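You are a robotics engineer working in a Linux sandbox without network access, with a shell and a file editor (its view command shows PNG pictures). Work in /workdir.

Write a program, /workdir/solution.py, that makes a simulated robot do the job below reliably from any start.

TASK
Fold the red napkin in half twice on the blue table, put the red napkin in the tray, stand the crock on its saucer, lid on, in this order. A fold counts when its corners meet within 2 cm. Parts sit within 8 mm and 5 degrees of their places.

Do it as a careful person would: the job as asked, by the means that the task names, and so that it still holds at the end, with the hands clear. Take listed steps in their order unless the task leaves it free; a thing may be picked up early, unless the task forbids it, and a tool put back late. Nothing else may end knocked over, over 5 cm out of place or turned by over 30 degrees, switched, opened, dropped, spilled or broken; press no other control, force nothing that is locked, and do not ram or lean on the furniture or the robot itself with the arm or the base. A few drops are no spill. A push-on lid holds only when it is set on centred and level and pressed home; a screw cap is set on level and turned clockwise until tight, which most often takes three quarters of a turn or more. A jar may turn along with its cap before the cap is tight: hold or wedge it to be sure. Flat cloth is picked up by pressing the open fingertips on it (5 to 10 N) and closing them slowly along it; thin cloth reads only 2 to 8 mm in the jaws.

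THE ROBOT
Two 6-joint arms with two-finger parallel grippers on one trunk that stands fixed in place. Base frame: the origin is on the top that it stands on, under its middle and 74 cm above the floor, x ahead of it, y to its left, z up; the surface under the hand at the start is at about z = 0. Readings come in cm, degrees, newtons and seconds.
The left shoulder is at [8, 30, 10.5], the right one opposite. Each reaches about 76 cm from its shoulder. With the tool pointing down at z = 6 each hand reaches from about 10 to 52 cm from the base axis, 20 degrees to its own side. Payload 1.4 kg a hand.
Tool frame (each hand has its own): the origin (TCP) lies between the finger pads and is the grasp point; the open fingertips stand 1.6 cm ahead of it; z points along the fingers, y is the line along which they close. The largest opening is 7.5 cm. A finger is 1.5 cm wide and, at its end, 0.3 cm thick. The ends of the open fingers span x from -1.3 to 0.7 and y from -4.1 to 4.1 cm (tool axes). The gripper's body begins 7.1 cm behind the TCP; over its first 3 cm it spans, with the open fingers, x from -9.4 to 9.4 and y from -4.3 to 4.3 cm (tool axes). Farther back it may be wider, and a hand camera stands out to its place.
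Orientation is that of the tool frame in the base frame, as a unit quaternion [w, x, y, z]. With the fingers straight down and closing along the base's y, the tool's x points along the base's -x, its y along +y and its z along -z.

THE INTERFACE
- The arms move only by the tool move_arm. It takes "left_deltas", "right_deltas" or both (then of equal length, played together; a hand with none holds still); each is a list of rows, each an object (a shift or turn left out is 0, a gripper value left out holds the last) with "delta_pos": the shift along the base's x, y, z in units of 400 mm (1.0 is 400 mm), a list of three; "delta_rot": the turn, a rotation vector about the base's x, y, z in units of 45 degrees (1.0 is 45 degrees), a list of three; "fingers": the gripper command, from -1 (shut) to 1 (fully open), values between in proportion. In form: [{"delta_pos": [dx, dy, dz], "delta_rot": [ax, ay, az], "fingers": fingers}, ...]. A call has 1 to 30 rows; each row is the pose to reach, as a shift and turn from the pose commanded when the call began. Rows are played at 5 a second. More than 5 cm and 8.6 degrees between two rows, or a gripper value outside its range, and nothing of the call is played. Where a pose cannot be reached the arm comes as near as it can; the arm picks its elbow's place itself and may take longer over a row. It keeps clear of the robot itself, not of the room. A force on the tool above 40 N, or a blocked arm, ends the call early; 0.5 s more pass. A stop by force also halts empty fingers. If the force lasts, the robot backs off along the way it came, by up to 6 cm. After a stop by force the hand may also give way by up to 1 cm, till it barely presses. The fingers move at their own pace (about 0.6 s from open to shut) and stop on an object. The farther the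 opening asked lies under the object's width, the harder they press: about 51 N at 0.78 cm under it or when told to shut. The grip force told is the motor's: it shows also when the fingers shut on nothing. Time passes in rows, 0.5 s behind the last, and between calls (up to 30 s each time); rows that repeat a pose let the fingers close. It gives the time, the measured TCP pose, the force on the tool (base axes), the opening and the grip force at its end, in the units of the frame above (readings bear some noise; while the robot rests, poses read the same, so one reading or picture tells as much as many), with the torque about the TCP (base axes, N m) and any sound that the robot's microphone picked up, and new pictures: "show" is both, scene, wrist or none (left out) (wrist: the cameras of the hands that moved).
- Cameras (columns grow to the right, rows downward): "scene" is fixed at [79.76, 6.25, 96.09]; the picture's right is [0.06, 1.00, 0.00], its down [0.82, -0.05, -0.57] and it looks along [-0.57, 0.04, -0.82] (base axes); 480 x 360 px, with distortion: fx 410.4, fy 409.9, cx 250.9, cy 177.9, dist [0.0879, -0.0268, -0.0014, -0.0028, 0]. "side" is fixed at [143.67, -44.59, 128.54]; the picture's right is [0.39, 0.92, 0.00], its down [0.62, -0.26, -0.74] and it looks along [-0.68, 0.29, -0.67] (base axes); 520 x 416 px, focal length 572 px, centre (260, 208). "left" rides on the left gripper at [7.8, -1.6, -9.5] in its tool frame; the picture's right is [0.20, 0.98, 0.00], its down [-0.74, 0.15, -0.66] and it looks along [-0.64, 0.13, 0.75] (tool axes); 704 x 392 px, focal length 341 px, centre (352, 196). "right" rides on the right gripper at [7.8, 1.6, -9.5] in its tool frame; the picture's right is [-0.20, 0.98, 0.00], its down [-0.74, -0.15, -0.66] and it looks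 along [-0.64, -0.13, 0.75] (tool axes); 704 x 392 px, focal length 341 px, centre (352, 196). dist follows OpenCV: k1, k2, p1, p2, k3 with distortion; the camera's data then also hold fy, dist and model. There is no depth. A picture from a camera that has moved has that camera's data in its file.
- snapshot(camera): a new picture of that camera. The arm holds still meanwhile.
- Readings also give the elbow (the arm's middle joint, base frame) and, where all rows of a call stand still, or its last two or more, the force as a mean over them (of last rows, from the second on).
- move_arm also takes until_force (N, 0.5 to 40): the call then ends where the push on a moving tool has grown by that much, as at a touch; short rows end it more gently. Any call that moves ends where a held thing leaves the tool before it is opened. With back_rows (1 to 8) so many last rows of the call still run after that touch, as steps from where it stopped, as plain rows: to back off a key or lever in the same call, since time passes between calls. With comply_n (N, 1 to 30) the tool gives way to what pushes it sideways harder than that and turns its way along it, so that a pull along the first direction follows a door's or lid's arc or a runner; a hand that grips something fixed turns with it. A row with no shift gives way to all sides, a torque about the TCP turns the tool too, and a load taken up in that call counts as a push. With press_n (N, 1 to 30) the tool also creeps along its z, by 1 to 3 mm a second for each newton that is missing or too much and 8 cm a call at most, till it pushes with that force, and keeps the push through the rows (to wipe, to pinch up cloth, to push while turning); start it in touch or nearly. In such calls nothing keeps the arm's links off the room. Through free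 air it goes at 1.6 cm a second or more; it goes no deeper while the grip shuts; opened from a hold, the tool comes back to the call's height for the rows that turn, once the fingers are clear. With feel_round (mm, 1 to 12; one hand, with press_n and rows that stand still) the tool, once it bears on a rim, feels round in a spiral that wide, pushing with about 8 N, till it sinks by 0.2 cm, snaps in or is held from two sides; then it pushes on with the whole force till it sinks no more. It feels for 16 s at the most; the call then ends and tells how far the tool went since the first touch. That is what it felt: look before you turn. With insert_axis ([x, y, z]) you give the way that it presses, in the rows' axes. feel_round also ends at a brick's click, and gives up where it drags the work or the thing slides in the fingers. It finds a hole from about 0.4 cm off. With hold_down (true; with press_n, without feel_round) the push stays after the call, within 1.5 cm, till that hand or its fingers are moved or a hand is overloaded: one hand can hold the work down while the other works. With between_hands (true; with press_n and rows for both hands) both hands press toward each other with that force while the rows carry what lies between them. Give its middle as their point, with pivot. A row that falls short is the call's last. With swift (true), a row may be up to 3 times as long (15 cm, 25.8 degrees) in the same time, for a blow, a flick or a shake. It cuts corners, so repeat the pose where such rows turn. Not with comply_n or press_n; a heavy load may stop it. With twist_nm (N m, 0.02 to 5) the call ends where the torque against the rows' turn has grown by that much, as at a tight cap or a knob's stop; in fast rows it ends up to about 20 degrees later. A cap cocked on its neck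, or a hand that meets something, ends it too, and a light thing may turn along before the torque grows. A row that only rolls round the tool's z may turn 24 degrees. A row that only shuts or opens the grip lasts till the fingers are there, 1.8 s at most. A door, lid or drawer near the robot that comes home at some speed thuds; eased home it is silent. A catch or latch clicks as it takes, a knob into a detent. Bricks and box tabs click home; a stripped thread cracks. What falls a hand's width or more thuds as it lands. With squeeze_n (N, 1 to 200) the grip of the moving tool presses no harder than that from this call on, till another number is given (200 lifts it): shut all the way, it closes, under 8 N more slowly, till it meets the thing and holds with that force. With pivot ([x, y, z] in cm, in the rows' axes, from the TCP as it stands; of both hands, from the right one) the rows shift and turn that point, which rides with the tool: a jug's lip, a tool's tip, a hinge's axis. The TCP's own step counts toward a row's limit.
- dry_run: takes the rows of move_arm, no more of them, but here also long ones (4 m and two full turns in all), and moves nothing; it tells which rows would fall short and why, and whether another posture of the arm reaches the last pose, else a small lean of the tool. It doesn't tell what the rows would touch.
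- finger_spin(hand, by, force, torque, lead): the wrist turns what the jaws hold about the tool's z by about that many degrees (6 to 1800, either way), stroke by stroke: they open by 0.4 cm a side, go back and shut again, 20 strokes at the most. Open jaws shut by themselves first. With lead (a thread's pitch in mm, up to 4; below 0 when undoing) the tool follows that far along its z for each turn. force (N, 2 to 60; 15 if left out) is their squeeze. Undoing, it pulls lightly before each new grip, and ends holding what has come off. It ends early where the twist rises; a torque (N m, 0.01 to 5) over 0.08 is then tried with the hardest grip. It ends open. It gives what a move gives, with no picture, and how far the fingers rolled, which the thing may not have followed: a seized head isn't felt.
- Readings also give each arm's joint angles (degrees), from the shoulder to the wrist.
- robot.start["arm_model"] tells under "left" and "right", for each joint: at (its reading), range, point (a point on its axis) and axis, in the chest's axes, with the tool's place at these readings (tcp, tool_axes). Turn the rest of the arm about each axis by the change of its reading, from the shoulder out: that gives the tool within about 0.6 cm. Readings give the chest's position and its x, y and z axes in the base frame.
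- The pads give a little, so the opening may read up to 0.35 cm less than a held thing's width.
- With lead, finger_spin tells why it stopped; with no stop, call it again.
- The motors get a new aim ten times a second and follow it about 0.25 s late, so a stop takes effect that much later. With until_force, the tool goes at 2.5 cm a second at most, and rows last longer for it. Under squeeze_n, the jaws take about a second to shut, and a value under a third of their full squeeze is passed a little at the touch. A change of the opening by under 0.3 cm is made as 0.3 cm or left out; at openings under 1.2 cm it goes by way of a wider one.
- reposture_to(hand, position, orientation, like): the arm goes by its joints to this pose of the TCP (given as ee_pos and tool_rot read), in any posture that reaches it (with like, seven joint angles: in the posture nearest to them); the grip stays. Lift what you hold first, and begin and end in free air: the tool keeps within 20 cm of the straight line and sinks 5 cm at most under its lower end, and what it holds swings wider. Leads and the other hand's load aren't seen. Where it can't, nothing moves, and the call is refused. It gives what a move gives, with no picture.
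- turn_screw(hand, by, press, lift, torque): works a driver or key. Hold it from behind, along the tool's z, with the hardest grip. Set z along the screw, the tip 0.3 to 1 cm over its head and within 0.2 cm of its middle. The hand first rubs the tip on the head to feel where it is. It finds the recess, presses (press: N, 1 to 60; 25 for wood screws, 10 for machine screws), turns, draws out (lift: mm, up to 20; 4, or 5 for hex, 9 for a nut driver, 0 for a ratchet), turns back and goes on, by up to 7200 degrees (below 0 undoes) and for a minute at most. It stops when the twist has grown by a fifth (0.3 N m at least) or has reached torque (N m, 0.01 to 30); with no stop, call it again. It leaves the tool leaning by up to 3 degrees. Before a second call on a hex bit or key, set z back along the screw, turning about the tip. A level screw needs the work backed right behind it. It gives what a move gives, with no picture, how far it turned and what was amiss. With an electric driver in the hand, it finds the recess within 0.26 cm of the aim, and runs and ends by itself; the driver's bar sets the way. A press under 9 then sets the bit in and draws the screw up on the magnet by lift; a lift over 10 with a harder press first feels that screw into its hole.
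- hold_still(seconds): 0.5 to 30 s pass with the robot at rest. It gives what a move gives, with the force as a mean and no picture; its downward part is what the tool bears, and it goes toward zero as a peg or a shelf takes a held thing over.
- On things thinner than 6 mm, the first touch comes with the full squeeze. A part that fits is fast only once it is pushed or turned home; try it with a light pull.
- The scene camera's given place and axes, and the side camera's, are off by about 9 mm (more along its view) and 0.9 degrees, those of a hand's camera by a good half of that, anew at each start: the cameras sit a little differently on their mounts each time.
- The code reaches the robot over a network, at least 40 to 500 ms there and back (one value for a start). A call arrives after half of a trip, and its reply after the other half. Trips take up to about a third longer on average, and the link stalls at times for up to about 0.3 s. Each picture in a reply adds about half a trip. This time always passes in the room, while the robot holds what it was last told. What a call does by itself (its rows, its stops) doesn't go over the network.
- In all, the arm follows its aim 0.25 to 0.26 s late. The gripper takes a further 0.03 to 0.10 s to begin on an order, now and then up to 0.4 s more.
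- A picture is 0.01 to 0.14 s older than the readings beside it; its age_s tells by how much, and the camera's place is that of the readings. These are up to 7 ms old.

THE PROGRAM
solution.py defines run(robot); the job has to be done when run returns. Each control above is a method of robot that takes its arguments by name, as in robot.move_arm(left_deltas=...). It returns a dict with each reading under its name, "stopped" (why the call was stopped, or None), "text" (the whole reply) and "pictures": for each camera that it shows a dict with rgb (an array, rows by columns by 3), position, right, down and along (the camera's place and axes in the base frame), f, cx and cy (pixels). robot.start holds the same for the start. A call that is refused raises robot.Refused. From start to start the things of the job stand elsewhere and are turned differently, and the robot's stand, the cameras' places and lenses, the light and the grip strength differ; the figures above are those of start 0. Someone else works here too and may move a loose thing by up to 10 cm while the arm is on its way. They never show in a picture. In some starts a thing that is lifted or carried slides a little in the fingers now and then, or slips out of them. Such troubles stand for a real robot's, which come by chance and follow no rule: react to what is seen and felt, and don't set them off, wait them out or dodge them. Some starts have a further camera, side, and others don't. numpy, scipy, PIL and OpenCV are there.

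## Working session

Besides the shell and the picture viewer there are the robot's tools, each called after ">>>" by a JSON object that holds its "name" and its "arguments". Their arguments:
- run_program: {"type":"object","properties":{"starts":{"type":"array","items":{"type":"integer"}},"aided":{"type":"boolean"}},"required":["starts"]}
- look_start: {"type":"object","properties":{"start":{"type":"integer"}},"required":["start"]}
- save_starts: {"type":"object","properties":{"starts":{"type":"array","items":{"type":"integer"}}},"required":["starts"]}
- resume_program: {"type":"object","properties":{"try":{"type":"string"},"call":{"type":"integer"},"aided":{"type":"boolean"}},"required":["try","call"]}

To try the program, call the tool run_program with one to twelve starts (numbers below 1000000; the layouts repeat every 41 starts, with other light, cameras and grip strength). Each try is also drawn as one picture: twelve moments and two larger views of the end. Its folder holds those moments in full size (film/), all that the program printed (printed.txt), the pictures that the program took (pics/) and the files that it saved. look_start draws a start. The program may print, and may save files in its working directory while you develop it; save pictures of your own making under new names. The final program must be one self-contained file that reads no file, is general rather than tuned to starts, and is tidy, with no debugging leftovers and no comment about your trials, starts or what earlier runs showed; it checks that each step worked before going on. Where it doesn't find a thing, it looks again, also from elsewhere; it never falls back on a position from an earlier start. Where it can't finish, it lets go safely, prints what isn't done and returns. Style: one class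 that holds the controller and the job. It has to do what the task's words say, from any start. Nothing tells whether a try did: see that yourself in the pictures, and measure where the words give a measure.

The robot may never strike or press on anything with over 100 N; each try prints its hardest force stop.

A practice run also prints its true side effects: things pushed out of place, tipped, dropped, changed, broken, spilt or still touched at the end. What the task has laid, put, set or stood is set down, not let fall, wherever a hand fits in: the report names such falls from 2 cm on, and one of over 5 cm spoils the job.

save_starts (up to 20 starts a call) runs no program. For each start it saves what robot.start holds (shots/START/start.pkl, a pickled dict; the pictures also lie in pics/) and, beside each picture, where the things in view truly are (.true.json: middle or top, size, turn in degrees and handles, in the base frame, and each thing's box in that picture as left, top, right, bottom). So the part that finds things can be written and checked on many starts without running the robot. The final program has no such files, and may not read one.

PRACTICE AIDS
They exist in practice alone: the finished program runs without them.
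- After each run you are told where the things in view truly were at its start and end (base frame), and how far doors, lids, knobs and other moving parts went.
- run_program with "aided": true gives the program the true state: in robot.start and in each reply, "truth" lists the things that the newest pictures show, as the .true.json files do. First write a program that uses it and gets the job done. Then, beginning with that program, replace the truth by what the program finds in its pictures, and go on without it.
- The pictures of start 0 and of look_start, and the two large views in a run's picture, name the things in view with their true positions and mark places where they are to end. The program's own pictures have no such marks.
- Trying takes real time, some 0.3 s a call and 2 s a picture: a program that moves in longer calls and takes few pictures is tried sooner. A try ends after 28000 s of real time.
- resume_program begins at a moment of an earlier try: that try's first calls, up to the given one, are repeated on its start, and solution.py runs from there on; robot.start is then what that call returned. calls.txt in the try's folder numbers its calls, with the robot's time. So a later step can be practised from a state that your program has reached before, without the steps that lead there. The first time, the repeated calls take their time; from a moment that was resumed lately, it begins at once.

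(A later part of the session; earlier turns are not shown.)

```bash
cd /workdir; cat dev/p3_cloth.py; cat tmp/ov.sh tmp/sp.sh; cat tmp/mf.py
```

```text
# ---------------------------------------------------------------- the napkin

SIDE = 31.4
CELL, CELLS = 0.25, 320  # the grid on which the napkin is mapped
FAR, NEAR = (0, 3), (1, 2)  # the left and the right corner of a side
CHECK = 2.35  # from one stripe of its pattern to the next
HEMS = (-0.33, 0.88)  # how far the first stripe lies inside one edge, and inside the opposite one
NIP = 2.0  # how far inside its closed corner the quartered napkin is taken
PATIENCE = 1500  # seconds after which the napkin is not laid out anew
Shape = namedtuple("Shape", "cells red rim area")  # the napkin as it lies, seen from above
Grip = namedtuple("Grip", "point turn way")  # where and how the fingers are set down, and the way into the cloth


def depth_map(mask):
    """How far each point of the coarse map lies inside a region; negative outside."""
    return (cv2.distanceTransform(mask, cv2.DIST_L2, 3) - cv2.distanceTransform(1 - mask, cv2.DIST_L2, 3)) * MAP_STEP - 1


def table_top(views, known):
    """The coarse map of how far each point lies inside the edge of the blue table, which bears the known points."""
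    votes = sum(overhead(v, ("table",), 0)[0] * (1 if v["name"] in HANDS else 0.2) for v in views)
    blue = cv2.morphologyEx((votes > 0.9).astype(np.uint8), cv2.MORPH_OPEN, np.ones((9, 9), np.uint8))
    count, labels, stats, _ = cv2.connectedComponentsWithStats(blue)
    cells = np.vstack([np.argwhere(labels == 1 + stats[1:, cv2.CC_STAT_AREA].argmax()), (known - MAP_ORIGIN) / MAP_STEP])[:, ::-1]
    top = cv2.fillConvexPoly(np.zeros_like(blue), cv2.convexHull(cells.astype(np.int32)), 1)
    return depth_map(cv2.erode(top, np.ones((1, 7), np.uint8)))


def distance_to(name, place, xy):
    """Level distance from points to a rigid thing; negative inside it."""
    if name in RIMS:
        return np.linalg.norm(xy - place[:2], axis=-1) - SIZES[name][0]
    local = np.abs((xy - place[:2]) @ turn(UP, place[2])[:2, :2]) - TRAY[0] - vec(1, -1) * place[3]
    return np.linalg.norm(np.maximum(local, 0), axis=-1) + np.minimum(local.max(-1), 0)


def cloth_evidence(view, points, hidden, plain):
    """For a grid of points: how well the picture shows them as napkin, how well as bare table, and how red.

    The pale squares are told from what lies round the cloth only where that is plain table or tray.
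    """
    uv, depth = project(view, points)
    sight = view["at"] - points
    far = np.linalg.norm(sight, axis=2)
    t = sample(view["tints"], uv)
    seen = (sample(view["free"], uv) > 0) & (depth > 3) & (sight[..., 2] > 0.45 * far)
    for x, y, z, radius in hidden:
        along = np.clip(((vec(x, y, z) - points) * sight).sum(2) / far ** 2, 0, 1)
        seen &= np.linalg.norm(points + along[..., None] * sight - vec(x, y, z), axis=2) > radius
    warmth = t[..., 0] - t[..., 1]
    red = (sample(view["is"]["red"], uv) > 0.5) & seen
    red = cv2.morphologyEx(red.astype(np.uint8), cv2.MORPH_OPEN, np.ones((2, 2), np.uint8))
    near_red = cv2.distanceTransform(1 - red, cv2.DIST_L2, 3) * CELL < np.where(plain, 1.9, 0.85)
    cloth = seen & ((red > 0) | near_red & (warmth > 0.2) & (t[..., 1] > -0.29) & (t[..., 2] > -1.5))
    bare = seen & ~cloth & (t[..., 2] > -1.0)
    quality = view["f"] / far * (sight[..., 2] / far) ** 2
    return np.array([quality * cloth, quality * bare, t[..., 0]])


def silhouette(cloth, bare, weight):
    """Mask of the weightiest patch where the evidence speaks for the napkin."""
    square = np.ones((3, 3), np.uint8)
    mask = cv2.morphologyEx((cloth > bare).astype(np.uint8), cv2.MORPH_CLOSE, square)
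    mask = cv2.morphologyEx(ndimage.binary_fill_holes(mask).astype(np.uint8), cv2.MORPH_OPEN, square)
    labels = cv2.connectedComponents(cv2.dilate(mask, square))[1]
    return mask * (labels == np.bincount(labels.ravel(), (mask * weight).ravel()).argmax())


def shape_of(xy, mask, red):
    contours = cv2.findContours(mask, cv2.RETR_EXTERNAL, cv2.CHAIN_APPROX_NONE)[0]
    return Shape(xy[mask > 0], red[mask > 0], xy[0, 0] + CELL * np.vstack(contours)[:, 0, ::-1], mask.sum() * CELL ** 2)


def pointed(shape):
    """How far each point of the outline juts out: 0 on a straight edge and 1 at a square corner."""
    around = spatial.cKDTree(shape.cells).query_ball_point(shape.rim, 4.0, return_length=True) * CELL ** 2
    return np.clip(2 - around / (4 * math.pi), 0, 1)


def inward(shape, point):
    """The way from a point of the outline into the cloth."""
    return unit(shape.cells[np.linalg.norm(shape.cells - point, axis=1) < 5].mean(0) - point)


def nearest(points, point):
    return points[np.linalg.norm(points - point, axis=1).argmin()]


def corners(shape, ahead):
    """Corners of the four straight sides that fit the outline: far left, near left, near right, far right."""
    rim = shape.rim
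    box = cv2.boxPoints(cv2.minAreaRect(rim.astype(np.float32))).astype(float)
    for reach in (2.5, 1.2, 0.7):
        lines = []
        for a, b in zip(box, np.roll(box, -1, 0)):
            along = unit(b - a)
            s, off = (rim - a) @ along, (rim - a) @ (-along[1], along[0])
            used = (s > 1) & (s < np.linalg.norm(b - a) - 1) & (np.abs(off) < reach)
            if used.sum() > 12:
                fit = cv2.fitLine(rim[used].astype(np.float32), cv2.DIST_L1, 0, 0.01, 0.01)[:, 0].astype(float)
                if abs(fit[:2] @ along) > 0.95:
                    along, a = fit[:2], fit[2:]
            normal = vec(-along[1], along[0])
            normal *= np.sign(normal @ (a - box.mean(0)))
            lines.append([*normal, normal @ a + CELL / 2])
        lines = np.array(lines)
        box = np.array([np.linalg.lstsq(lines[[k - 1, k], :2], lines[[k - 1, k], 2], rcond=None)[0] for k in range(4)])
    box = box[np.argsort([heading(c - box.mean(0)) for c in box])]
    return np.roll(box, -np.argmax([unit(box[k] - box[(k + 1) % 4]) @ ahead[:2] for k in range(4)]), 0)


def sides(box):
    """Lengths of the left, near, right and far side."""
    return np.linalg.norm(box - np.roll(box, -1, 0), axis=1)


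def blunt(shape, box):
    """How far the cloth falls short of each corner."""
    return np.array([np.linalg.norm(nearest(shape.rim, c) - c) for c in box])


def ragged(rim, box):
    """How far points of the outline stray from the four sides."""
    polygon = box.astype(np.float32)
    return np.percentile([abs(cv2.pointPolygonTest(polygon, (float(x), float(y)), True)) for x, y in rim], 98)


def lies_open(shape, box):
    return np.abs(sides(box) - SIDE).max() < 1.5 and blunt(shape, box).max() < 2.6 and ragged(shape.rim, box) < 1.6


def hems(shape, square):
    """How far the pattern's first stripe lies inside the left, near, right and far edge of the flat napkin."""
    fit = []
    for ends in zip(square, np.roll(square, -1, 0)):
        inside = (shape.cells - ends[0]) @ square_to(ends, square.mean(0) - ends[0])[1]
        weight = np.maximum(1 - np.abs(inside - 1.2 - CHECK) / CHECK, 0)
        fit.append(weight * (shape.red - weight @ shape.red / weight.sum()) @ np.cos(2 * np.pi * (inside - HEMS[0]) / CHECK))
    return np.array([HEMS[int(fit[k] < fit[k - 2])] for k in range(4)])


def top_corner(shape, corner, axes, hem):
    """The outermost place near a corner of the outline where the pattern runs as at a corner of the cloth; or None.

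    The axes point along the two edges that meet there, and hem tells how far along each the first stripe lies.
    """
    def scan(image, kernel):
        return cv2.filter2D(image, -1, kernel.astype(np.float32), borderType=cv2.BORDER_CONSTANT)

    def mean(image):
        return ndimage.gaussian_filter(image * mask, 1.6 / CELL) / np.maximum(ndimage.gaussian_filter(mask, 1.6 / CELL), 1e-3)
    origin = nearest(shape.cells, corner) - 64 * CELL
    index = np.round((shape.cells - origin) / CELL).astype(int)
    used = (np.abs(index - 64) <= 64).all(1)
    mask, red = np.zeros((2, 129, 129), np.float32)
    mask[tuple(index[used].T)], red[tuple(index[used].T)] = 1, shape.red[used]
    red -= mean(red)
    red *= mask / np.sqrt(mean(red ** 2) + 1e-4)
    fits = []
    for angle in range(-28, 29, 4):
        uv = CELL * (np.indices((65, 65)).transpose(1, 2, 0) - 32) @ turn(UP, angle)[:2, :2] @ axes.T
        stripes = np.clip(2.2 * np.cos(2 * np.pi * (uv - hem) / CHECK), -1, 1)
        checks = stripes.sum(2) + 0.35 * stripes.prod(2)
        bands = [((uv[..., e] - 0.15) // CHECK == row) & (np.abs(uv[..., 1 - e] - 1.5 - CHECK) < CHECK) for e in (0, 1) for row in (0, 1)]
        fits.append([scan(red, (checks - checks[band].mean()) * band / checks[band].std() / band.sum()) for band in bands])
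        fits[-1].append(scan(1 - mask, (np.abs(uv - 3.15) < 2.85).all(2) * (uv.sum(2) > 2) * CELL ** 2))
    total = np.array(fits)[:, :4].mean(1)
    *bands, bare = np.take_along_axis(np.array(fits), total.argmax(0)[None, None], 0)[0]
    fit = np.min(bands, axis=0)
    peaks = (total.max(0) == ndimage.maximum_filter(total.max(0), 5)) & (fit > 0.45) & (bare < 0.5)
    found = (origin + CELL * np.argwhere(peaks) - corner) @ axes.T
    merit = np.where((np.abs(found - 2) < 5).all(1), np.minimum(fit[peaks], 0.68) - 0.055 * found.sum(1), 0)
    return found[merit.argmax()] if merit.max(initial=0) > 0.25 else None


def misfit(shape, box, k, hem):
    """How far apart the corners lie that should meet at corner k of the folded napkin; infinite if the top one is not seen."""
    axes, lengths = corner_axes(box, k), sides(box)
    top, rim = top_corner(shape, box[k], axes, hem), (shape.rim - box[k]) @ axes.T
    if top is None:
        return math.inf
    jutting = rim[(rim @ [[1, 0.45], [0.45, 1]]).argmin(0)]
    # Where the outline is too long for the folds, the top layer sticks out and hides the corners beneath.
    if lengths[1] > 0.75 * SIDE:
        hidden = 0, 1.6 * (lengths[min(k, 2)] - 15.8)
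    else:
        hidden = 1.6 * (lengths[[1, 3]].mean() - 15.3), lengths[0] - 16
    inset = np.abs(top - jutting.min(0).clip(-0.3, 1) - 0.1)
    return max(np.linalg.norm(np.maximum(inset, hidden)), np.linalg.norm(jutting[0] - jutting[1]) - 0.4)


def drift(before, after, point):
    """How well the pattern round a point is found again in a later picture, and how far it has shifted."""
    def patch(view, half):
        return sample(view["is"]["red"].astype(np.float32), project(view, plane(point - half, 0.1, (20 * half + 1,) * 2, 0.3))[0])
    fit = cv2.matchTemplate(patch(after, 10), patch(before, 5), cv2.TM_CCOEFF_NORMED)
    shift = 0.1 * np.array(np.unravel_index(fit.argmax(), fit.shape)) - 5
    return fit.max() * (np.linalg.norm(shift) < 4.5), shift


def followed(before, after, points):
    """Where points of the cloth have got to between two pictures; None if none of them is found again."""
    found = [drift(before, after, p) for p in points]
    fit, shift = max(found, key=lambda f: f[0])
    return points + [s if f > 0.8 and np.linalg.norm(s - shift) < 2.2 else shift for f, s in found] if fit > 0.8 else None


def bezier(points, count):
    s = np.linspace(0, 1, count)[:, None, None]
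    return sum(math.comb(3, k) * s ** k * (1 - s) ** (3 - k) * p for k, p in enumerate(points))


def trailing(paths, way, length):
    """Which way a thing points that is drawn along these paths and trails so far behind."""
    ways = [np.broadcast_to(way, paths[0].shape)]
    for step in np.diff(paths, axis=0):
        ahead = length * ways[-1] + step
        ways.append(ahead / np.linalg.norm(ahead, axis=-1, keepdims=True))
    return np.array(ways)


def diagonal(box, k):
    """The way from a corner into the cloth."""
    return unit(unit(box[k - 1] - box[k]) + unit(box[(k + 1) % 4] - box[k]))


def corner_axes(box, k):
    """Two directions, square to each other, along the sides from corner k to corner 3 - k and to its other neighbour."""
    middle = diagonal(box, k)
    return np.array([unit(middle + unit(edge - (edge @ middle) * middle)) for edge in box[[3 - k, k ^ 1]] - box[k]])


def over_corner(box, k, angle=45):
    """The end of a stroke that passes over corner k at an angle to the side toward corner 3 - k, and the way into the cloth."""
    inner = toward(angle) @ corner_axes(box, k)
    return box[k] + 1.3 * (diagonal(box, k) - inner), inner


def border(box):
    """Points along the four sides."""
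    return np.linspace(box, np.roll(box, -1, 0), 8, endpoint=False).reshape(-1, 2)


def square_to(ends, way):
    """The direction of the side between two corners, and the one square to it that is nearest a way."""
    along = unit(ends[0] - ends[1])
    return np.array([along, unit(way - (way @ along) * along)])
for d in runs/$1_*; do s=${d##*start}; echo "== $s L$((s%41)) $(tail -1 $d/printed.txt | cut -c1-80)"; grep " X \|> fold_once\|> fold_again\|> to_tray\|> stack\|> spread\|< to_tray\|PUT BACK" $d/log.txt | sed 's/\[[0-9]* \([0-9]*\)s\] */\1 /; s/> \([a-z_]*\).*/\1/; s/< to_tray.*/TRAYOK/; s/ X [a-z_]* / X /; s/the napkin//' | awk '{k=$0; sub(/^[0-9]* /,"",k); if (k!=p) printf "%s | ", substr($0,1,32); p=k}'; echo; done
#!/bin/bash
# sp.sh RUNGLOB [from,to]: course of the spreading
for d in runs/$1; do echo "== $d"; grep "map area\|> take_side\|> shove\|> smooth\|> open_out\|> draw_out\|< lay_out\| X \|> fold_once\|> spread\|pinch " $d/log.txt | sed 's/\[[0-9]* \([0-9]*\)s\]/\1/; s/ y \[.*\] w / w /; s/ at \[.*\] op/ op/; s/  */ /g; s/map area/A/; s/box \[.*\]\] sides/s/; s/\([0-9]\.[0-9]\)[0-9]*/\1/g; s/> take_side.*/TS/; s/> smooth ()//; s/> smooth.*/SM/; s/> shove .*\]\] /SHOVE /; s/blunt/b/; s/ragged/r/; s/pinch \(.\)[a-z]* \[\([0-9]*\)\.., \(-*[0-9]*\)\..\] op ... w/P\1 \2,\3/; s/corner /c/; s/\[ /[/g; s/ \]/]/g; s/< lay_out/LAY/; s/> //' | sed -n "${2:-1,200}p" | awk 'NF>1{ if ($2=="A") printf "\n%s", $0; else {$1=""; printf " |%s", $0} }' ; echo; done
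exec(open('/workdir/tmp/rep.py').read())
np.set_printoptions(precision=1)
for d in sorted(glob.glob('runs/'+sys.argv[1])):
    T=trace(d[5:]); shape=None; out=[]
    for t in T:
        if t[0]=='shape': shape=Shape(*t[2])
        if t[0]=='ev' and t[2]=='misfit':
            m=t[3]; C=m['C'][m['ids']]; box=m['box']; k=m['k']
            if m['stage']=='doubled': true=np.linalg.norm((C[k]-C[k^1])[:2])
            else: true=np.linalg.norm(C[:,None,:2]-C[None,:,:2],axis=2).max()
            out.append(f"{m['stage'][0]}{k} {misfit(shape,box,k,m['hem']):.1f}/{true:.1f}")
    print(d[-4:],' '.join(out))
```

```bash
cd /workdir; timeout 200 python3 tmp/mf.py '069*'; ls runs | tail -30; cat runs/069_start1930/log.txt | tail -20; tail -5 runs/069_start1930/calls.txt; cat runs/069_start1930/printed.txt
```

```text
1927 d0 1.2/1.3 d3 0.1/0.2 q0 1.4/1.5 t0 1.2/1.9
1930 
1933 
1934 d0 0.6/0.7 d3 1.8/2.1 d0 0.7/0.7 d3 1.7/2.2 d0 1.9/0.7 d3 1.7/1.9 d0 1.8/1.9 d3 1.0/0.9 d0 1.8/1.8 d3 0.1/0.9 d0 1.4/1.9 d3 0.8/0.9
1936 
1939 d0 0.4/0.9 d3 0.5/0.4 q0 2.6/1.5 q0 1.6/1.5 t0 1.9/2.2 t0 1.6/2.1
1940 d0 2.0/1.1 d3 3.0/1.2 d0 1.3/1.2 d3 1.1/1.2 d0 1.3/1.1 d3 0.8/1.3 q0 4.7/4.0 q0 3.7/4.0 q0 3.5/4.0
1945 d0 2.0/2.6 d3 1.0/1.0 d0 2.4/2.6 d3 1.1/1.0 d0 2.3/2.6 d3 0.9/0.9
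1946 
1947 d0 2.2/3.1 d3 2.3/1.5 d0 2.0/3.5 d3 1.0/1.4 d0 1.8/3.5 d3 1.0/1.5
1951 d0 0.8/0.9 d3 0.1/0.1 q0 1.1/1.5 t0 1.9/2.3 t0 2.0/2.2 t0 2.0/2.3
1955 d0 1.5/0.9 d3 2.1/2.3 d0 1.7/1.9 d3 2.4/2.5 d0 1.7/1.8 d3 1.9/2.6 d0 3.6/3.7 d3 2.6/2.4 d0 3.1/3.3 d3 2.3/2.5 d0 3.0/3.3 d3 2.6/2.4
061_start1887
061_start1892
061_start1893
061_start1898
061_start1903
061_start1904
061_start1905
061_start1906
061_start1912
061_start1915
061_start1918
062_start1804
063_start1804
064_start1804
065_start1804
066_start1804
067_start1804
068_start1804
069_start1927
069_start1930
069_start1933
069_start1934
069_start1936
069_start1939
069_start1940
069_start1945
069_start1946
069_start1947
069_start1951
069_start1955
[21 29s] errors [-0.28  0.48  0.27 -0.33  1.07  2.87  0.27  0.01 -0.13  0.13  0.01  0.16  0.04  0.01 -0.1 ] [ 0.06 -0.13  0.26  0.08 -0.92  3.28 -0.19 -0.24  1.33 -0.06 -0.38  0.07 -0.05 -0.07 -0.09]
[21 29s] place err saucer [-0.12 -0.01] lid [-0.09 -0.04] crock [-0.12 -0.  ] tray [-0.14 -0.02] yaw 0.16601261014499025
[21 29s] zone [33.5  8.5  0. ] -5.0 left ()
[21 29s] > spread
[26 38s]  map area 197 box [[36.4, 13.3], [16.3, 15.8], [20.0, 0.8], [30.0, -6.9]] sides [20.29 15.54 12.56 21.27] blunt [1.4  4.09 0.45 8.09] ragged 4.78
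[26 38s]     nap  [[31.6, 2.1, 0.3], [31.0, 10.8, 0.1], [20.2, 15.2, 0.1], [25.7, 4.0, 5.0]] 0.19 8.0 sides 8.7 13.4 | 11.7 7.8 diag 17.4 9.9
[26 38s]  > draw_out shape197
25 38.2 s move_arm
26 38.4 s snapshot
27 41.4 s move_arm
28 44.0 s move_arm
29 45.4 s move_arm
```

```bash
cd /workdir; for s in 1934 1945 1947 1955 1927 1939 1951 1940; do echo == $s; grep -A14 "> fold_once" runs/069_start$s/log.txt | cut -c1-230 | head -40; done
```

```text
== 1934
[124 230s] > fold_once [[51.6, 32.8], [19.2, 34.3], [16.8, 2.7], [48.6, 0.5]] {r:([18.1, 3.9] [0.8, 0.6]) l:([20.5, 32.8] [0.7, -0.7])}
[126 235s]  > take_side {r:([18.1, 3.9] [0.8, 0.6]) l:([20.5, 32.8] [0.7, -0.7])}
[132 254s]   pinch right [18.1, 3.9] at [19.69  4.89  0.71] op 4.0 y [-0.8, -0.6, -0.0] z [-0.1, 0.2, -1.0] w 0.19 corner 2 at 0.8
[132 254s]   pinch left [20.5, 32.8] at [22.14 31.87  0.15] op 4.0 y [-0.9, 0.5, -0.0] z [0.0, -0.0, -1.0] w 0.15 corner 3 at 1.9
[133 254s]  followed [[-2.2, 0.9], [-1.0, 0.8]]
[135 258s]  followed [[-2.1, 1.0], [-1.2, 0.9]]
[138 263s]  let_go {'left': '[46.5, 31.5, 2.3]', 'right': '[44.8, 3.2, 2.2]'}
[138 263s]     nap held [[50.1, 33.1, 0.6], [47.6, 2.2, 0.1], [44.2, 3.0, 1.8], [47.2, 31.8, 4.4]] 0.5 4.4 sides 31.0 29.1 | 3.9 5.0 diag 30.7 29.9
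[141 267s] < fold_once [[49.5, 33.8], [33.8, 34.8], [31.8, 2.4], [47.4, 1.4]]
[142 267s] P doubled folded 2.5 [0.6 0.4 0.2 0.2] [-0.4  2.1  1.5  0.1]
[142 267s] > square_up [[49.5, 33.8], [33.8, 34.8], [31.8, 2.4], [47.4, 1.4]] [-0.3, 0.9, 0.9, -0.3]
[142 267s]  > shove [[49.5, 33.8], [33.8, 34.8], [31.8, 2.4], [47.4, 1.4]] [-14.0, -4.0]
[149 284s]  < shove [[35.5, 29.8], [19.8, 30.8], [17.8, -1.6], [33.4, -2.6]]
[156 294s]  map area 500 box [[36.6, 28.4], [21.0, 31.0], [15.9, -0.0], [31.8, -2.4]] sides [15.88 31.5  16.11 31.24] blunt [0.5  0.26 0.45 0.81] ragged 0.40
[156 294s]     nap  [[36.2, 28.1, 0.1], [31.7, -1.9, 0.1], [29.5, -2.2, 1.3], [35.6, 27.6, 0.2]] 0.51 1.6 sides 30.3 30.4 | 2.5 0.8 diag 31.1 29.8
--
[322 574s] > fold_once [[51.5, 30.6], [19.4, 30.6], [20.2, -0.9], [52.8, -0.6]] {r:([21.3, -0.0] [0.7, 0.8]) l:([20.6, 29.3] [0.7, -0.7])}
[324 578s]  > take_side {r:([21.3, -0.0] [0.7, 0.8]) l:([20.6, 29.3] [0.7, -0.7])}
[330 593s]      ! move_arm ['stopped in row 2 (right hand): the held thing left the tool; the commanded pose is now the measured one']
[330 595s]   pinch right [21.3, -0.0] at [22.51  1.47  0.49] op 4.0 y [-0.7, -0.7, -0.0] z [0.0, 0.0, -1.0] w 0.0 corner 0 at 1.4
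[330 595s]   pinch left [20.6, 29.3] at [22.15 28.01  0.12] op 4.0 y [-0.7, 0.7, -0.0] z [0.0, -0.0, -1.0] w 0.15 corner 3 at 2.3
[330 595s]   let_go {'right': '[21.5, -0.5, 1.3]'}
[330 595s]      nap held [[20.7, -0.4, 0.1], [50.3, 0.7, 0.7], [49.4, 31.1, 1.1], [20.4, 28.5, 4.1]] 0.98 4.1 sides 29.6 29.3 | 30.4 29.2 diag 42.6 41.0
[336 601s]   map area 1000 box [[50.2, 31.9], [18.6, 31.9], [19.2, -0.5], [51.0, 0.2]] sides [31.6  32.4  31.77 31.63] blunt [1.12 3.4  1.48 0.85] ragged 2.31
[336 601s]      nap  [[20.8, -0.2, 0.1], [50.3, 0.7, 0.7], [49.4, 31.1, 1.1], [20.4, 28.5, 4.1]] 0.97 4.1 sides 29.5 29.3 | 30.4 29.0 diag 42.4 41.0
[342 611s]   pinch right [21.6, 0.8] at [22.63  2.57  0.48] op 4.0 y [-0.5, -0.8, -0.0] z [0.0, 0.0, -1.0] w 0.15 corner 0 at 0.7
[343 611s]  followed [[-1.7, 0.7], [-1.4, 0.8]]
[345 615s]  followed [[-1.6, 0.8], [-1.3, 0.8]]
[348 620s]  let_go {'left': '[47.2, 29.0, 2.3]', 'right': '[48.7, 1.2, 2.4]'}
[348 620s]     nap held [[48.4, 1.6, 2.0], [50.3, 0.6, 0.7], [49.4, 30.9, 1.1], [48.2, 29.2, 4.7]] 0.47 4.7 sides 2.5 4.2 | 30.3 27.7 diag 29.3 29.0
[351 625s] < fold_once [[49.9, 31.4], [34.2, 30.6], [35.8, -0.6], [51.5, 0.2]]
== 1945
[271 549s] > fold_once [[50.6, -3.5], [20.2, -2.7], [19.8, -34.9], [50.6, -34.9]] {l:([21.4, -4.2] [0.7, -0.7]) r:([20.5, -33.8] [0.7, 0.7])}
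[273 554s]  > take_side {l:([21.4, -4.2] [0.7, -0.7]) r:([20.5, -33.8] [0.7, 0.7])}
[279 571s]   pinch left [21.4, -4.2] at [23.42 -4.61  0.43] op 4.0 y [1.0, -0.1, 0.0] z [0.0, -0.0, -1.0] w 0.13 corner 1 at 1.7
[279 571s]   pinch right [20.5, -33.8] at [ 22.16 -32.72   0.09] op 4.0 y [0.8, 0.5, 0.0] z [0.0, 0.0, -1.0] w 0.2 corner 2 at 1.3
[280 571s]  followed [[-1.3, -0.6], [-2.1, -0.7]]
[282 574s]  followed [[-1.3, -0.6], [-2.1, -0.7]]
[285 580s]  let_go {'left': '[46.7, -5.1, 2.3]', 'right': '[45.9, -34.2, 2.3]'}
[285 580s]     nap held [[50.6, -4.4, 0.1], [46.7, -6.3, 3.0], [45.8, -35.2, 3.3], [48.6, -34.9, 1.2]] 0.51 4.1 sides 5.2 3.5 | 28.9 30.6 diag 31.3 28.7
[288 586s] < fold_once [[49.3, -4.1], [33.6, -3.7], [32.8, -35.2], [48.5, -35.6]]
[289 586s] P doubled folded 2.3 [1.7 1.6 0.2 0.1] [-0.8  0.5  0.4  1.2]
[289 586s] > square_up [[49.3, -4.1], [33.6, -3.7], [32.8, -35.2], [48.5, -35.6]] [-0.3, 0.9, 0.9, -0.3]
[289 586s]  > shove [[49.3, -4.1], [33.6, -3.7], [32.8, -35.2], [48.5, -35.6]] [0.0, 2.0]
[296 601s]  < shove [[49.3, -2.1], [33.6, -1.7], [32.8, -33.2], [48.5, -33.6]]
[305 616s]  map area 495 box [[50.6, -1.8], [34.7, -1.8], [33.0, -32.6], [48.9, -33.5]] sides [15.84 30.9  15.86 31.74] blunt [0.79 0.17 0.37 1.34] ragged 0.49
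[305 616s]     nap  [[50.7, -1.9, 0.1], [49.0, -3.5, 0.2], [47.5, -33.0, 0.4], [48.2, -32.3, 1.2]] 0.5 1.3 sides 2.3 1.3 | 29.5 30.5 diag 31.3 28.8
== 1947
[148 258s] > fold_once [[49.4, 31.7], [18.3, 34.5], [16.0, 2.6], [47.7, 0.3]] {r:([17.7, 4.2] [0.8, 0.6]) l:([19.5, 33.3] [0.6, -0.8])}
[151 263s]  > take_side {r:([17.7, 4.2] [0.8, 0.6]) l:([19.5, 33.3] [0.6, -0.8])}
[157 281s]   pinch right [17.7, 4.2] at [19.46  5.32  0.49] op 4.0 y [-0.8, -0.6, -0.0] z [-0.1, 0.2, -1.0] w 0.17 corner 3 at 1.8
[157 281s]   pinch left [19.5, 33.3] at [21.33 32.58 -0.07] op 4.0 y [-0.9, 0.4, -0.0] z [0.0, -0.0, -1.0] w 0.17 corner 2 at 0.4
[158 281s]  followed [[-2.0, 0.0], [-1.3, -0.1]]
[160 284s]  followed [[-2.3, -0.2], [-0.7, -0.1]]
[163 290s]  let_go {'left': '[44.4, 30.0, 2.3]', 'right': '[44.4, 1.5, 1.9]'}
[163 290s]     nap held [[48.1, 0.8, 0.1], [46.3, 31.2, 0.6], [44.2, 30.5, 2.1], [45.9, 2.2, 3.2]] 0.46 3.5 sides 30.5 28.4 | 2.7 4.1 diag 30.0 29.1
[166 295s] < fold_once [[47.1, 31.5], [31.4, 31.5], [31.3, 0.2], [47.0, 0.2]]
[167 295s] P doubled folded 2.7 [ 1.4 -2.2  1.6  0.7] [0.2 0.7 0.3 0.1]
[167 295s] > square_up [[47.1, 31.5], [31.4, 31.5], [31.3, 0.2], [47.0, 0.2]] [0.9, 0.9, -0.3, -0.3]
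[167 295s]  > shove [[47.1, 31.5], [31.4, 31.5], [31.3, 0.2], [47.0, 0.2]] [-4.0, 14.0]
[174 310s]  < shove [[43.1, 45.5], [27.4, 45.5], [27.3, 14.2], [43.0, 14.2]]
[183 325s]  map area 464 box [[45.5, 45.8], [28.8, 45.8], [28.8, 13.9], [42.0, 14.7]] sides [16.69 31.9  13.22 31.27] blunt [1.13 0.18 0.82 0.21] ragged 1.00
[183 325s]     nap  [[43.1, 14.9, 0.1], [42.5, 45.4, 0.6], [45.3, 44.4, 1.4], [42.8, 15.2, 0.2]] 0.48 2.4 sides 30.5 29.3 | 3.1 0.4 diag 29.6 30.2
== 1955
[146 268s] > fold_once [[49.3, 18.5], [18.4, 16.8], [20.6, -14.7], [51.7, -13.5]] {r:([21.3, -13.7] [0.7, 0.8]) l:([19.6, 15.4] [0.8, -0.7])}
[148 272s]  > take_side {r:([21.3, -13.7] [0.7, 0.8]) l:([19.6, 15.4] [0.8, -0.7])}
[154 295s]   pinch right [21.3, -13.7] at [ 22.64 -12.02   0.25] op 4.0 y [-0.7, -0.8, -0.0] z [0.0, 0.0, -1.0] w 0.24 corner 2 at 0.3
[154 295s]   pinch left [19.6, 15.4] at [21.02 14.15  0.25] op 4.0 y [0.7, -0.7, 0.0] z [0.0, -0.0, -1.0] w 0.17 corner 3 at 1.7
[155 295s]  followed [[-0.7, -0.8], [-0.8, -0.6]]
[157 298s]  followed [[-0.7, -0.9], [-0.9, -0.7]]
[160 304s]  let_go {'left': '[46.0, 14.8, 2.3]', 'right': '[47.7, -13.1, 2.0]'}
[160 304s]     nap held [[48.7, 17.3, 0.4], [52.6, -13.2, 0.7], [47.7, -13.1, 1.8], [46.4, 15.6, 4.3]] 0.51 4.3 sides 30.7 28.8 | 5.0 4.8 diag 30.4 29.7
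[163 309s] < fold_once [[48.6, 17.6], [32.9, 16.5], [35.2, -15.3], [50.8, -14.2]]
[164 309s] P doubled folded 2.8 [0.9 0.  0.2 0.1] [0.2 2.5 1.8 0.6]
[164 309s] > square_up [[48.6, 17.6], [32.9, 16.5], [35.2, -15.3], [50.8, -14.2]] [-0.3, 0.9, 0.9, -0.3]
[164 309s]  > shove [[48.6, 17.6], [32.9, 16.5], [35.2, -15.3], [50.8, -14.2]] [-14.0, -6.0]
[172 326s]  < shove [[34.6, 11.6], [18.9, 10.5], [21.2, -21.3], [36.8, -20.2]]
[177 332s]  map area 503 box [[32.9, 11.1], [17.2, 8.7], [23.0, -22.5], [38.9, -19.8]] sides [15.92 31.8  16.14 31.51] blunt [0.51 0.44 0.37 1.19] ragged 0.96
[177 332s]     nap  [[32.8, 10.9, 0.2], [38.5, -18.8, 0.4], [36.0, -19.3, 1.7], [33.0, 10.0, 0.2]] 0.51 1.7 sides 30.2 29.5 | 2.9 0.9 diag 30.4 29.3
--
[357 666s] > fold_once [[51.3, 18.1], [20.3, 20.6], [19.4, -12.2], [50.9, -13.1]] {r:([20.1, -11.3] [0.7, 0.7]) l:([21.4, 18.6] [0.7, -0.7])}
[359 670s]  > take_side {r:([20.1, -11.3] [0.7, 0.7]) l:([21.4, 18.6] [0.7, -0.7])}
[364 681s]   pinch right [20.1, -11.3] at [21.4  -9.87  0.29] op 4.0 y [-0.7, -0.7, -0.0] z [0.0, 0.0, -1.0] w 0.14 corner 0 at 1.2
[364 681s]   pinch left [21.4, 18.6] at [22.71 17.04  0.23] op 4.0 y [0.7, -0.7, 0.0] z [0.0, -0.0, -1.0] w 0.17 corner 3 at 1.3
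[365 681s]  followed [[-0.9, -0.3], [-1.4, -0.2]]
[367 685s]  followed [[-1.2, -0.3], [-1.2, -0.3]]
[370 691s]  let_go {'left': '[47.4, 15.4, 2.3]', 'right': '[46.7, -13.1, 1.6]'}
[370 691s]     nap held [[47.4, -13.0, 2.8], [50.3, -13.0, 0.1], [49.1, 18.0, 1.0], [48.3, 14.2, 2.7]] 0.5 4.0 sides 4.0 4.2 | 31.0 27.2 diag 31.1 27.4
[373 695s] < fold_once [[50.1, 17.8], [34.4, 17.9], [34.0, -13.3], [49.7, -13.4]]
[374 695s] P doubled folded 3.7 [ 3.5 -0.9  1.2  0.3] [-1.4  2.1  0.5  0.1]
[374 695s] > square_up [[50.1, 17.8], [34.4, 17.9], [34.0, -13.3], [49.7, -13.4]] [0.9, -0.3, -0.3, 0.9]
[374 695s]  > shove [[50.1, 17.8], [34.4, 17.9], [34.0, -13.3], [49.7, -13.4]] [-14.0, -8.0]
[383 713s]  < shove [[36.1, 9.8], [20.4, 9.9], [20.0, -21.3], [35.7, -21.4]]
[390 723s]  map area 509 box [[36.4, 10.5], [19.9, 9.5], [21.0, -22.0], [36.4, -22.6]] sides [16.56 31.51 15.49 33.13] blunt [2.39 0.65 0.4  1.42] ragged 1.53
[390 723s]     nap  [[35.4, -21.8, 0.5], [37.2, -20.1, 0.1], [34.7, 10.3, 0.3], [35.8, 6.8, 1.2]] 0.51 1.7 sides 2.5 3.8 | 30.5 28.6 diag 32.1 27.0
== 1927
[208 364s] > fold_once [[53.5, 25.4], [22.4, 26.6], [21.8, -4.1], [52.7, -5.2]] {r:([23.3, -2.7] [0.7, 0.7]) l:([23.2, 25.4] [0.7, -0.7])}
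[210 368s]  > take_side {r:([23.3, -2.7] [0.7, 0.7]) l:([23.2, 25.4] [0.7, -0.7])}
[216 388s]   pinch right [23.3, -2.7] at [24.87 -1.31  0.31] op 4.0 y [-0.7, -0.7, -0.0] z [0.0, 0.0, -1.0] w 0.0 corner 0 at 2.1
[216 388s]   pinch left [23.2, 25.4] at [24.6  24.    0.14] op 4.0 y [0.7, -0.7, 0.0] z [0.0, -0.0, -1.0] w 0.2 corner 1 at 0.2
[216 388s]   let_go {'right': '[23.4, -3.1, 1.6]'}
[216 388s]      nap held [[21.6, -2.5, 0.5], [23.1, 26.0, 2.1], [52.2, 27.7, 0.1], [51.8, -3.3, 0.1]] 0.98 3.5 sides 28.6 31.0 | 29.2 30.2 diag 43.0 41.1
[222 394s]   map area 975 box [[52.2, 28.0], [20.6, 28.9], [20.6, -3.0], [51.6, -3.5]] sides [31.61 31.94 30.96 31.57] blunt [0.47 3.23 1.23 0.33] ragged 2.62
[222 394s]      nap  [[21.6, -2.5, 0.5], [23.1, 26.0, 2.1], [52.2, 27.7, 0.1], [51.8, -3.3, 0.1]] 0.98 3.5 sides 28.6 31.0 | 29.2 30.2 diag 43.0 41.1
[228 404s]   pinch right [22.4, -1.7] at [23.67 -0.25  0.22] op 4.0 y [-0.7, -0.8, -0.0] z [0.0, 0.0, -1.0] w 0.16 corner 0 at 1.8
[229 404s]  followed [[-1.6, 2.1], [-1.2, 1.8]]
[231 407s]  followed [[-1.4, 2.1], [-1.2, 1.9]]
[234 413s]  let_go {'left': '[49.6, 25.4, 2.2]', 'right': '[48.8, -1.7, 2.4]'}
[234 413s]     nap held [[49.0, -2.4, 4.3], [49.4, 25.6, 2.4], [52.6, 27.5, 0.1], [51.7, -3.3, 0.1]] 0.47 4.3 sides 28.1 30.8 | 4.4 5.1 diag 30.4 29.1
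[237 418s] < fold_once [[52.1, 27.5], [36.4, 27.8], [35.8, -3.0], [51.5, -3.3]]
[238 418s] P doubled folded 1.8 [ 1.3 -0.1  1.3  0.1] [-0.1 -0.   0.8  0.1]
== 1939
[244 423s] > fold_once [[51.8, 28.9], [21.0, 28.9], [20.6, -2.9], [52.1, -2.9]] {r:([21.5, -1.8] [0.7, 0.7]) l:([21.9, 27.8] [0.7, -0.7])}
[246 427s]  > take_side {r:([21.5, -1.8] [0.7, 0.7]) l:([21.9, 27.8] [0.7, -0.7])}
[252 442s]   pinch right [21.5, -1.8] at [22.87 -0.35  0.21] op 4.0 y [-0.7, -0.7, -0.0] z [0.0, 0.0, -1.0] w 0.15 corner 2 at 2.1
[252 442s]   pinch left [21.9, 27.8] at [23.48 26.6   0.04] op 4.0 y [-0.8, 0.6, -0.0] z [0.0, -0.0, -1.0] w 0.18 corner 3 at 0.7
[253 442s]  followed [[-1.8, 0.3], [-1.3, 0.5]]
[255 445s]  followed [[-1.7, 0.2], [-1.3, 0.5]]
[258 450s]  let_go {'left': '[48.1, 27.2, 2.1]', 'right': '[48.1, -1.2, 1.9]'}
[258 450s]     nap held [[50.6, 28.5, 0.4], [51.0, -2.3, 0.1], [48.3, -1.8, 3.8], [48.7, 27.1, 3.1]] 0.5 4.1 sides 30.8 28.9 | 4.6 3.6 diag 30.6 29.6
[259 450s]     ! move_arm ["left hand out of reach, approached as far as the arm can: row 1 (row 1: the arm can't take that pose from this posture; short by 0.0 cm and 6.0 degrees)"]
[261 455s] < fold_once [[50.1, 29.1], [34.4, 28.7], [35.1, -2.7], [50.8, -2.4]]
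[262 455s] P doubled folded 1.6 [1.2 0.1 1.2 0.1] [-0.4  0.5  0.6  0.1]
[262 455s] > square_up [[50.1, 29.1], [34.4, 28.7], [35.1, -2.7], [50.8, -2.4]] [-0.3, 0.9, 0.9, -0.3]
[262 455s]  > shove [[50.1, 29.1], [34.4, 28.7], [35.1, -2.7], [50.8, -2.4]] [-16.0, -2.0]
[270 472s]  < shove [[34.1, 27.1], [18.4, 26.7], [19.1, -4.7], [34.8, -4.4]]
[277 483s]  map area 490 box [[35.6, 25.7], [20.0, 26.7], [19.2, -5.2], [34.8, -5.2]] sides [15.64 31.89 15.65 30.95] blunt [0.18 0.51 0.24 0.77] ragged 0.44
== 1951
[133 236s] > fold_once [[47.8, -5.9], [16.6, -5.9], [16.6, -36.5], [47.8, -37.3]] {l:([17.4, -6.8] [0.7, -0.7]) r:([17.1, -35.8] [0.7, 0.7])}
[135 239s]  > take_side {l:([17.4, -6.8] [0.7, -0.7]) r:([17.1, -35.8] [0.7, 0.7])}
[141 256s]   pinch left [17.4, -6.8] at [18.9  -8.14  0.39] op 4.0 y [0.7, -0.7, 0.0] z [-0.1, -0.1, -1.0] w 0.14 corner 0 at 0.4
[141 256s]   pinch right [17.1, -35.8] at [ 18.94 -35.66  -0.06] op 4.0 y [1.0, 0.1, 0.0] z [0.0, 0.0, -1.0] w 0.16 corner 1 at 2.1
[142 256s]  followed [[-1.0, -0.7], [-2.0, -0.7]]
[144 259s]  followed [[-1.2, -0.8], [-1.4, -0.7]]
[147 264s]  let_go {'left': '[44.0, -8.3, 2.4]', 'right': '[43.9, -37.5, 2.4]'}
[147 264s]     nap held [[44.1, -8.2, 2.8], [44.6, -37.0, 4.5], [47.4, -37.9, 0.9], [46.4, -6.9, 0.3]] 0.52 4.5 sides 28.9 31.0 | 4.6 3.6 diag 29.9 30.4
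[150 268s] < fold_once [[46.6, -6.7], [30.9, -6.6], [30.7, -37.9], [46.4, -38.0]]
[151 268s] P doubled folded 1.2 [0.9 0.5 1.  0.3] [ 0.1 -0.   0.5  0.4]
[151 268s] > square_up [[46.6, -6.7], [30.9, -6.6], [30.7, -37.9], [46.4, -38.0]] [-0.3, -0.3, 0.9, 0.9]
[151 268s]  > shove [[46.6, -6.7], [30.9, -6.6], [30.7, -37.9], [46.4, -38.0]] [0.0, 0.0]
[151 268s]  < shove [[46.6, -6.7], [30.9, -6.6], [30.7, -37.9], [46.4, -38.0]]
[160 283s]  map area 494 box [[46.1, -6.6], [30.5, -7.3], [31.9, -39.6], [47.1, -38.3]] sides [15.66 32.33 15.3  31.72] blunt [0.76 0.54 0.39 0.52] ragged 0.40
[160 283s]     nap  [[45.9, -7.8, 1.0], [47.4, -38.0, 0.5], [47.4, -38.1, 0.4], [46.4, -6.9, 0.3]] 0.51 1.0 sides 30.2 31.2 | 0.1 1.2 diag 30.3 31.1
== 1940
[136 254s] > fold_once [[54.2, 28.2], [23.0, 30.0], [22.0, -1.7], [53.5, -2.8]] {r:([22.5, -1.1] [0.8, 0.7]) l:([24.0, 28.6] [0.7, -0.7])}
[138 258s]  > take_side {r:([22.5, -1.1] [0.8, 0.7]) l:([24.0, 28.6] [0.7, -0.7])}
[144 282s]   pinch right [22.5, -1.1] at [24.22  0.07  0.38] op 4.0 y [-0.8, -0.7, -0.0] z [-0.1, 0.2, -1.0] w 0.15 corner 3 at 1.5
[144 282s]   pinch left [24.0, 28.6] at [25.35 26.96  0.04] op 4.0 y [0.7, -0.7, 0.0] z [0.1, 0.0, -1.0] w 0.15 corner 2 at 1.1
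[145 282s]  followed [[-2.3, 0.3], [-1.5, 0.4]]
[147 286s]  followed [[-2.3, 0.3], [-1.3, 0.3]]
[148 286s]     ! move_arm ['stopped in row 3 (left hand): the held thing left the tool; the commanded pose is now the measured one']
[148 288s]  X fold_once the napkin slipped out of the fingers
[148 288s] > put_down
[149 292s]  let_go {'left': '[34.0, 24.9, 2.9]', 'right': '[33.6, 3.2, 3.4]'}
[149 292s]     nap held [[53.5, -2.6, 0.2], [50.7, 27.3, 1.3], [44.2, 26.1, 0.2], [34.1, 3.5, 4.9]] 0.62 4.9 sides 30.1 25.2 | 6.7 20.9 diag 30.2 29.2
[157 302s] > spread
[162 310s]  map area 632 box [[51.1, 28.2], [32.4, 27.5], [32.9, -4.8], [54.0, -3.1]] sides [18.69 32.23 21.15 31.37] blunt [0.83 0.57 0.58 0.29] ragged 0.49
[162 310s]     nap  [[53.5, -2.6, 0.2], [50.7, 27.3, 1.3], [44.2, 26.1, 0.2], [33.1, 4.6, 1.2]] 0.62 1.7 sides 30.1 24.2 | 6.7 21.7 diag 30.2 28.7
[162 310s]  > take_side {r:([52.9, -2.4] [-0.7, 0.7]) l:([50.0, 26.7] [-0.7, -0.7])}
--
[303 572s] > fold_once [[52.8, 30.6], [21.4, 32.1], [20.1, 0.4], [51.5, -0.9]] {r:([21.7, 1.6] [0.7, 0.7]) l:([22.4, 30.9] [0.7, -0.7])}
[305 576s]  > take_side {r:([21.7, 1.6] [0.7, 0.7]) l:([22.4, 30.9] [0.7, -0.7])}
[311 597s]   pinch right [21.7, 1.6] at [23.25  3.28  0.23] op 4.0 y [0.7, 0.7, 0.0] z [0.0, 0.0, -1.0] w 0.17 corner 0 at 1.1
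[311 597s]   pinch left [22.4, 30.9] at [24.38 29.7   0.09] op 4.0 y [0.8, -0.6, 0.0] z [0.1, 0.1, -1.0] w 0.17 corner 1 at 0.3
[312 597s]  followed [[-1.7, 0.8], [-1.1, 0.8]]
[314 601s]  followed [[-1.8, 0.8], [-1.1, 0.8]]
[317 606s]  let_go {'left': '[48.4, 29.1, 2.2]', 'right': '[47.1, 1.3, 1.1]'}
[317 606s]     nap held [[47.3, 0.7, 2.1], [48.6, 28.9, 2.1], [51.0, 31.3, 0.4], [51.7, 0.4, 0.1]] 0.5 3.5 sides 28.2 30.9 | 3.8 4.8 diag 30.9 28.7
[320 611s] < fold_once [[51.0, 31.4], [35.4, 31.7], [34.7, 0.2], [50.4, -0.1]]
[321 611s] P doubled folded 2.7 [2.2 1.2 1.5 0.4] [-0.4  1.4  0.1  0.1]
[321 611s] > square_up [[51.0, 31.4], [35.4, 31.7], [34.7, 0.2], [50.4, -0.1]] [0.9, -0.3, -0.3, 0.9]
[321 611s]  > shove [[51.0, 31.4], [35.4, 31.7], [34.7, 0.2], [50.4, -0.1]] [-6.0, 2.0]
[328 625s]  < shove [[45.0, 33.4], [29.4, 33.7], [28.7, 2.2], [44.4, 1.9]]
[335 636s]  map area 488 box [[45.7, 32.7], [30.3, 33.8], [29.3, 1.9], [45.0, 1.9]] sides [15.51 31.9  15.71 30.83] blunt [0.61 0.61 0.49 0.74] ragged 0.58
[335 636s]     nap  [[44.1, 2.1, 0.1], [44.4, 31.0, 1.5], [45.9, 33.0, 0.4], [45.5, 2.6, 0.1]] 0.51 1.7 sides 28.9 30.4 | 2.7 1.5 diag 31.0 28.5
```

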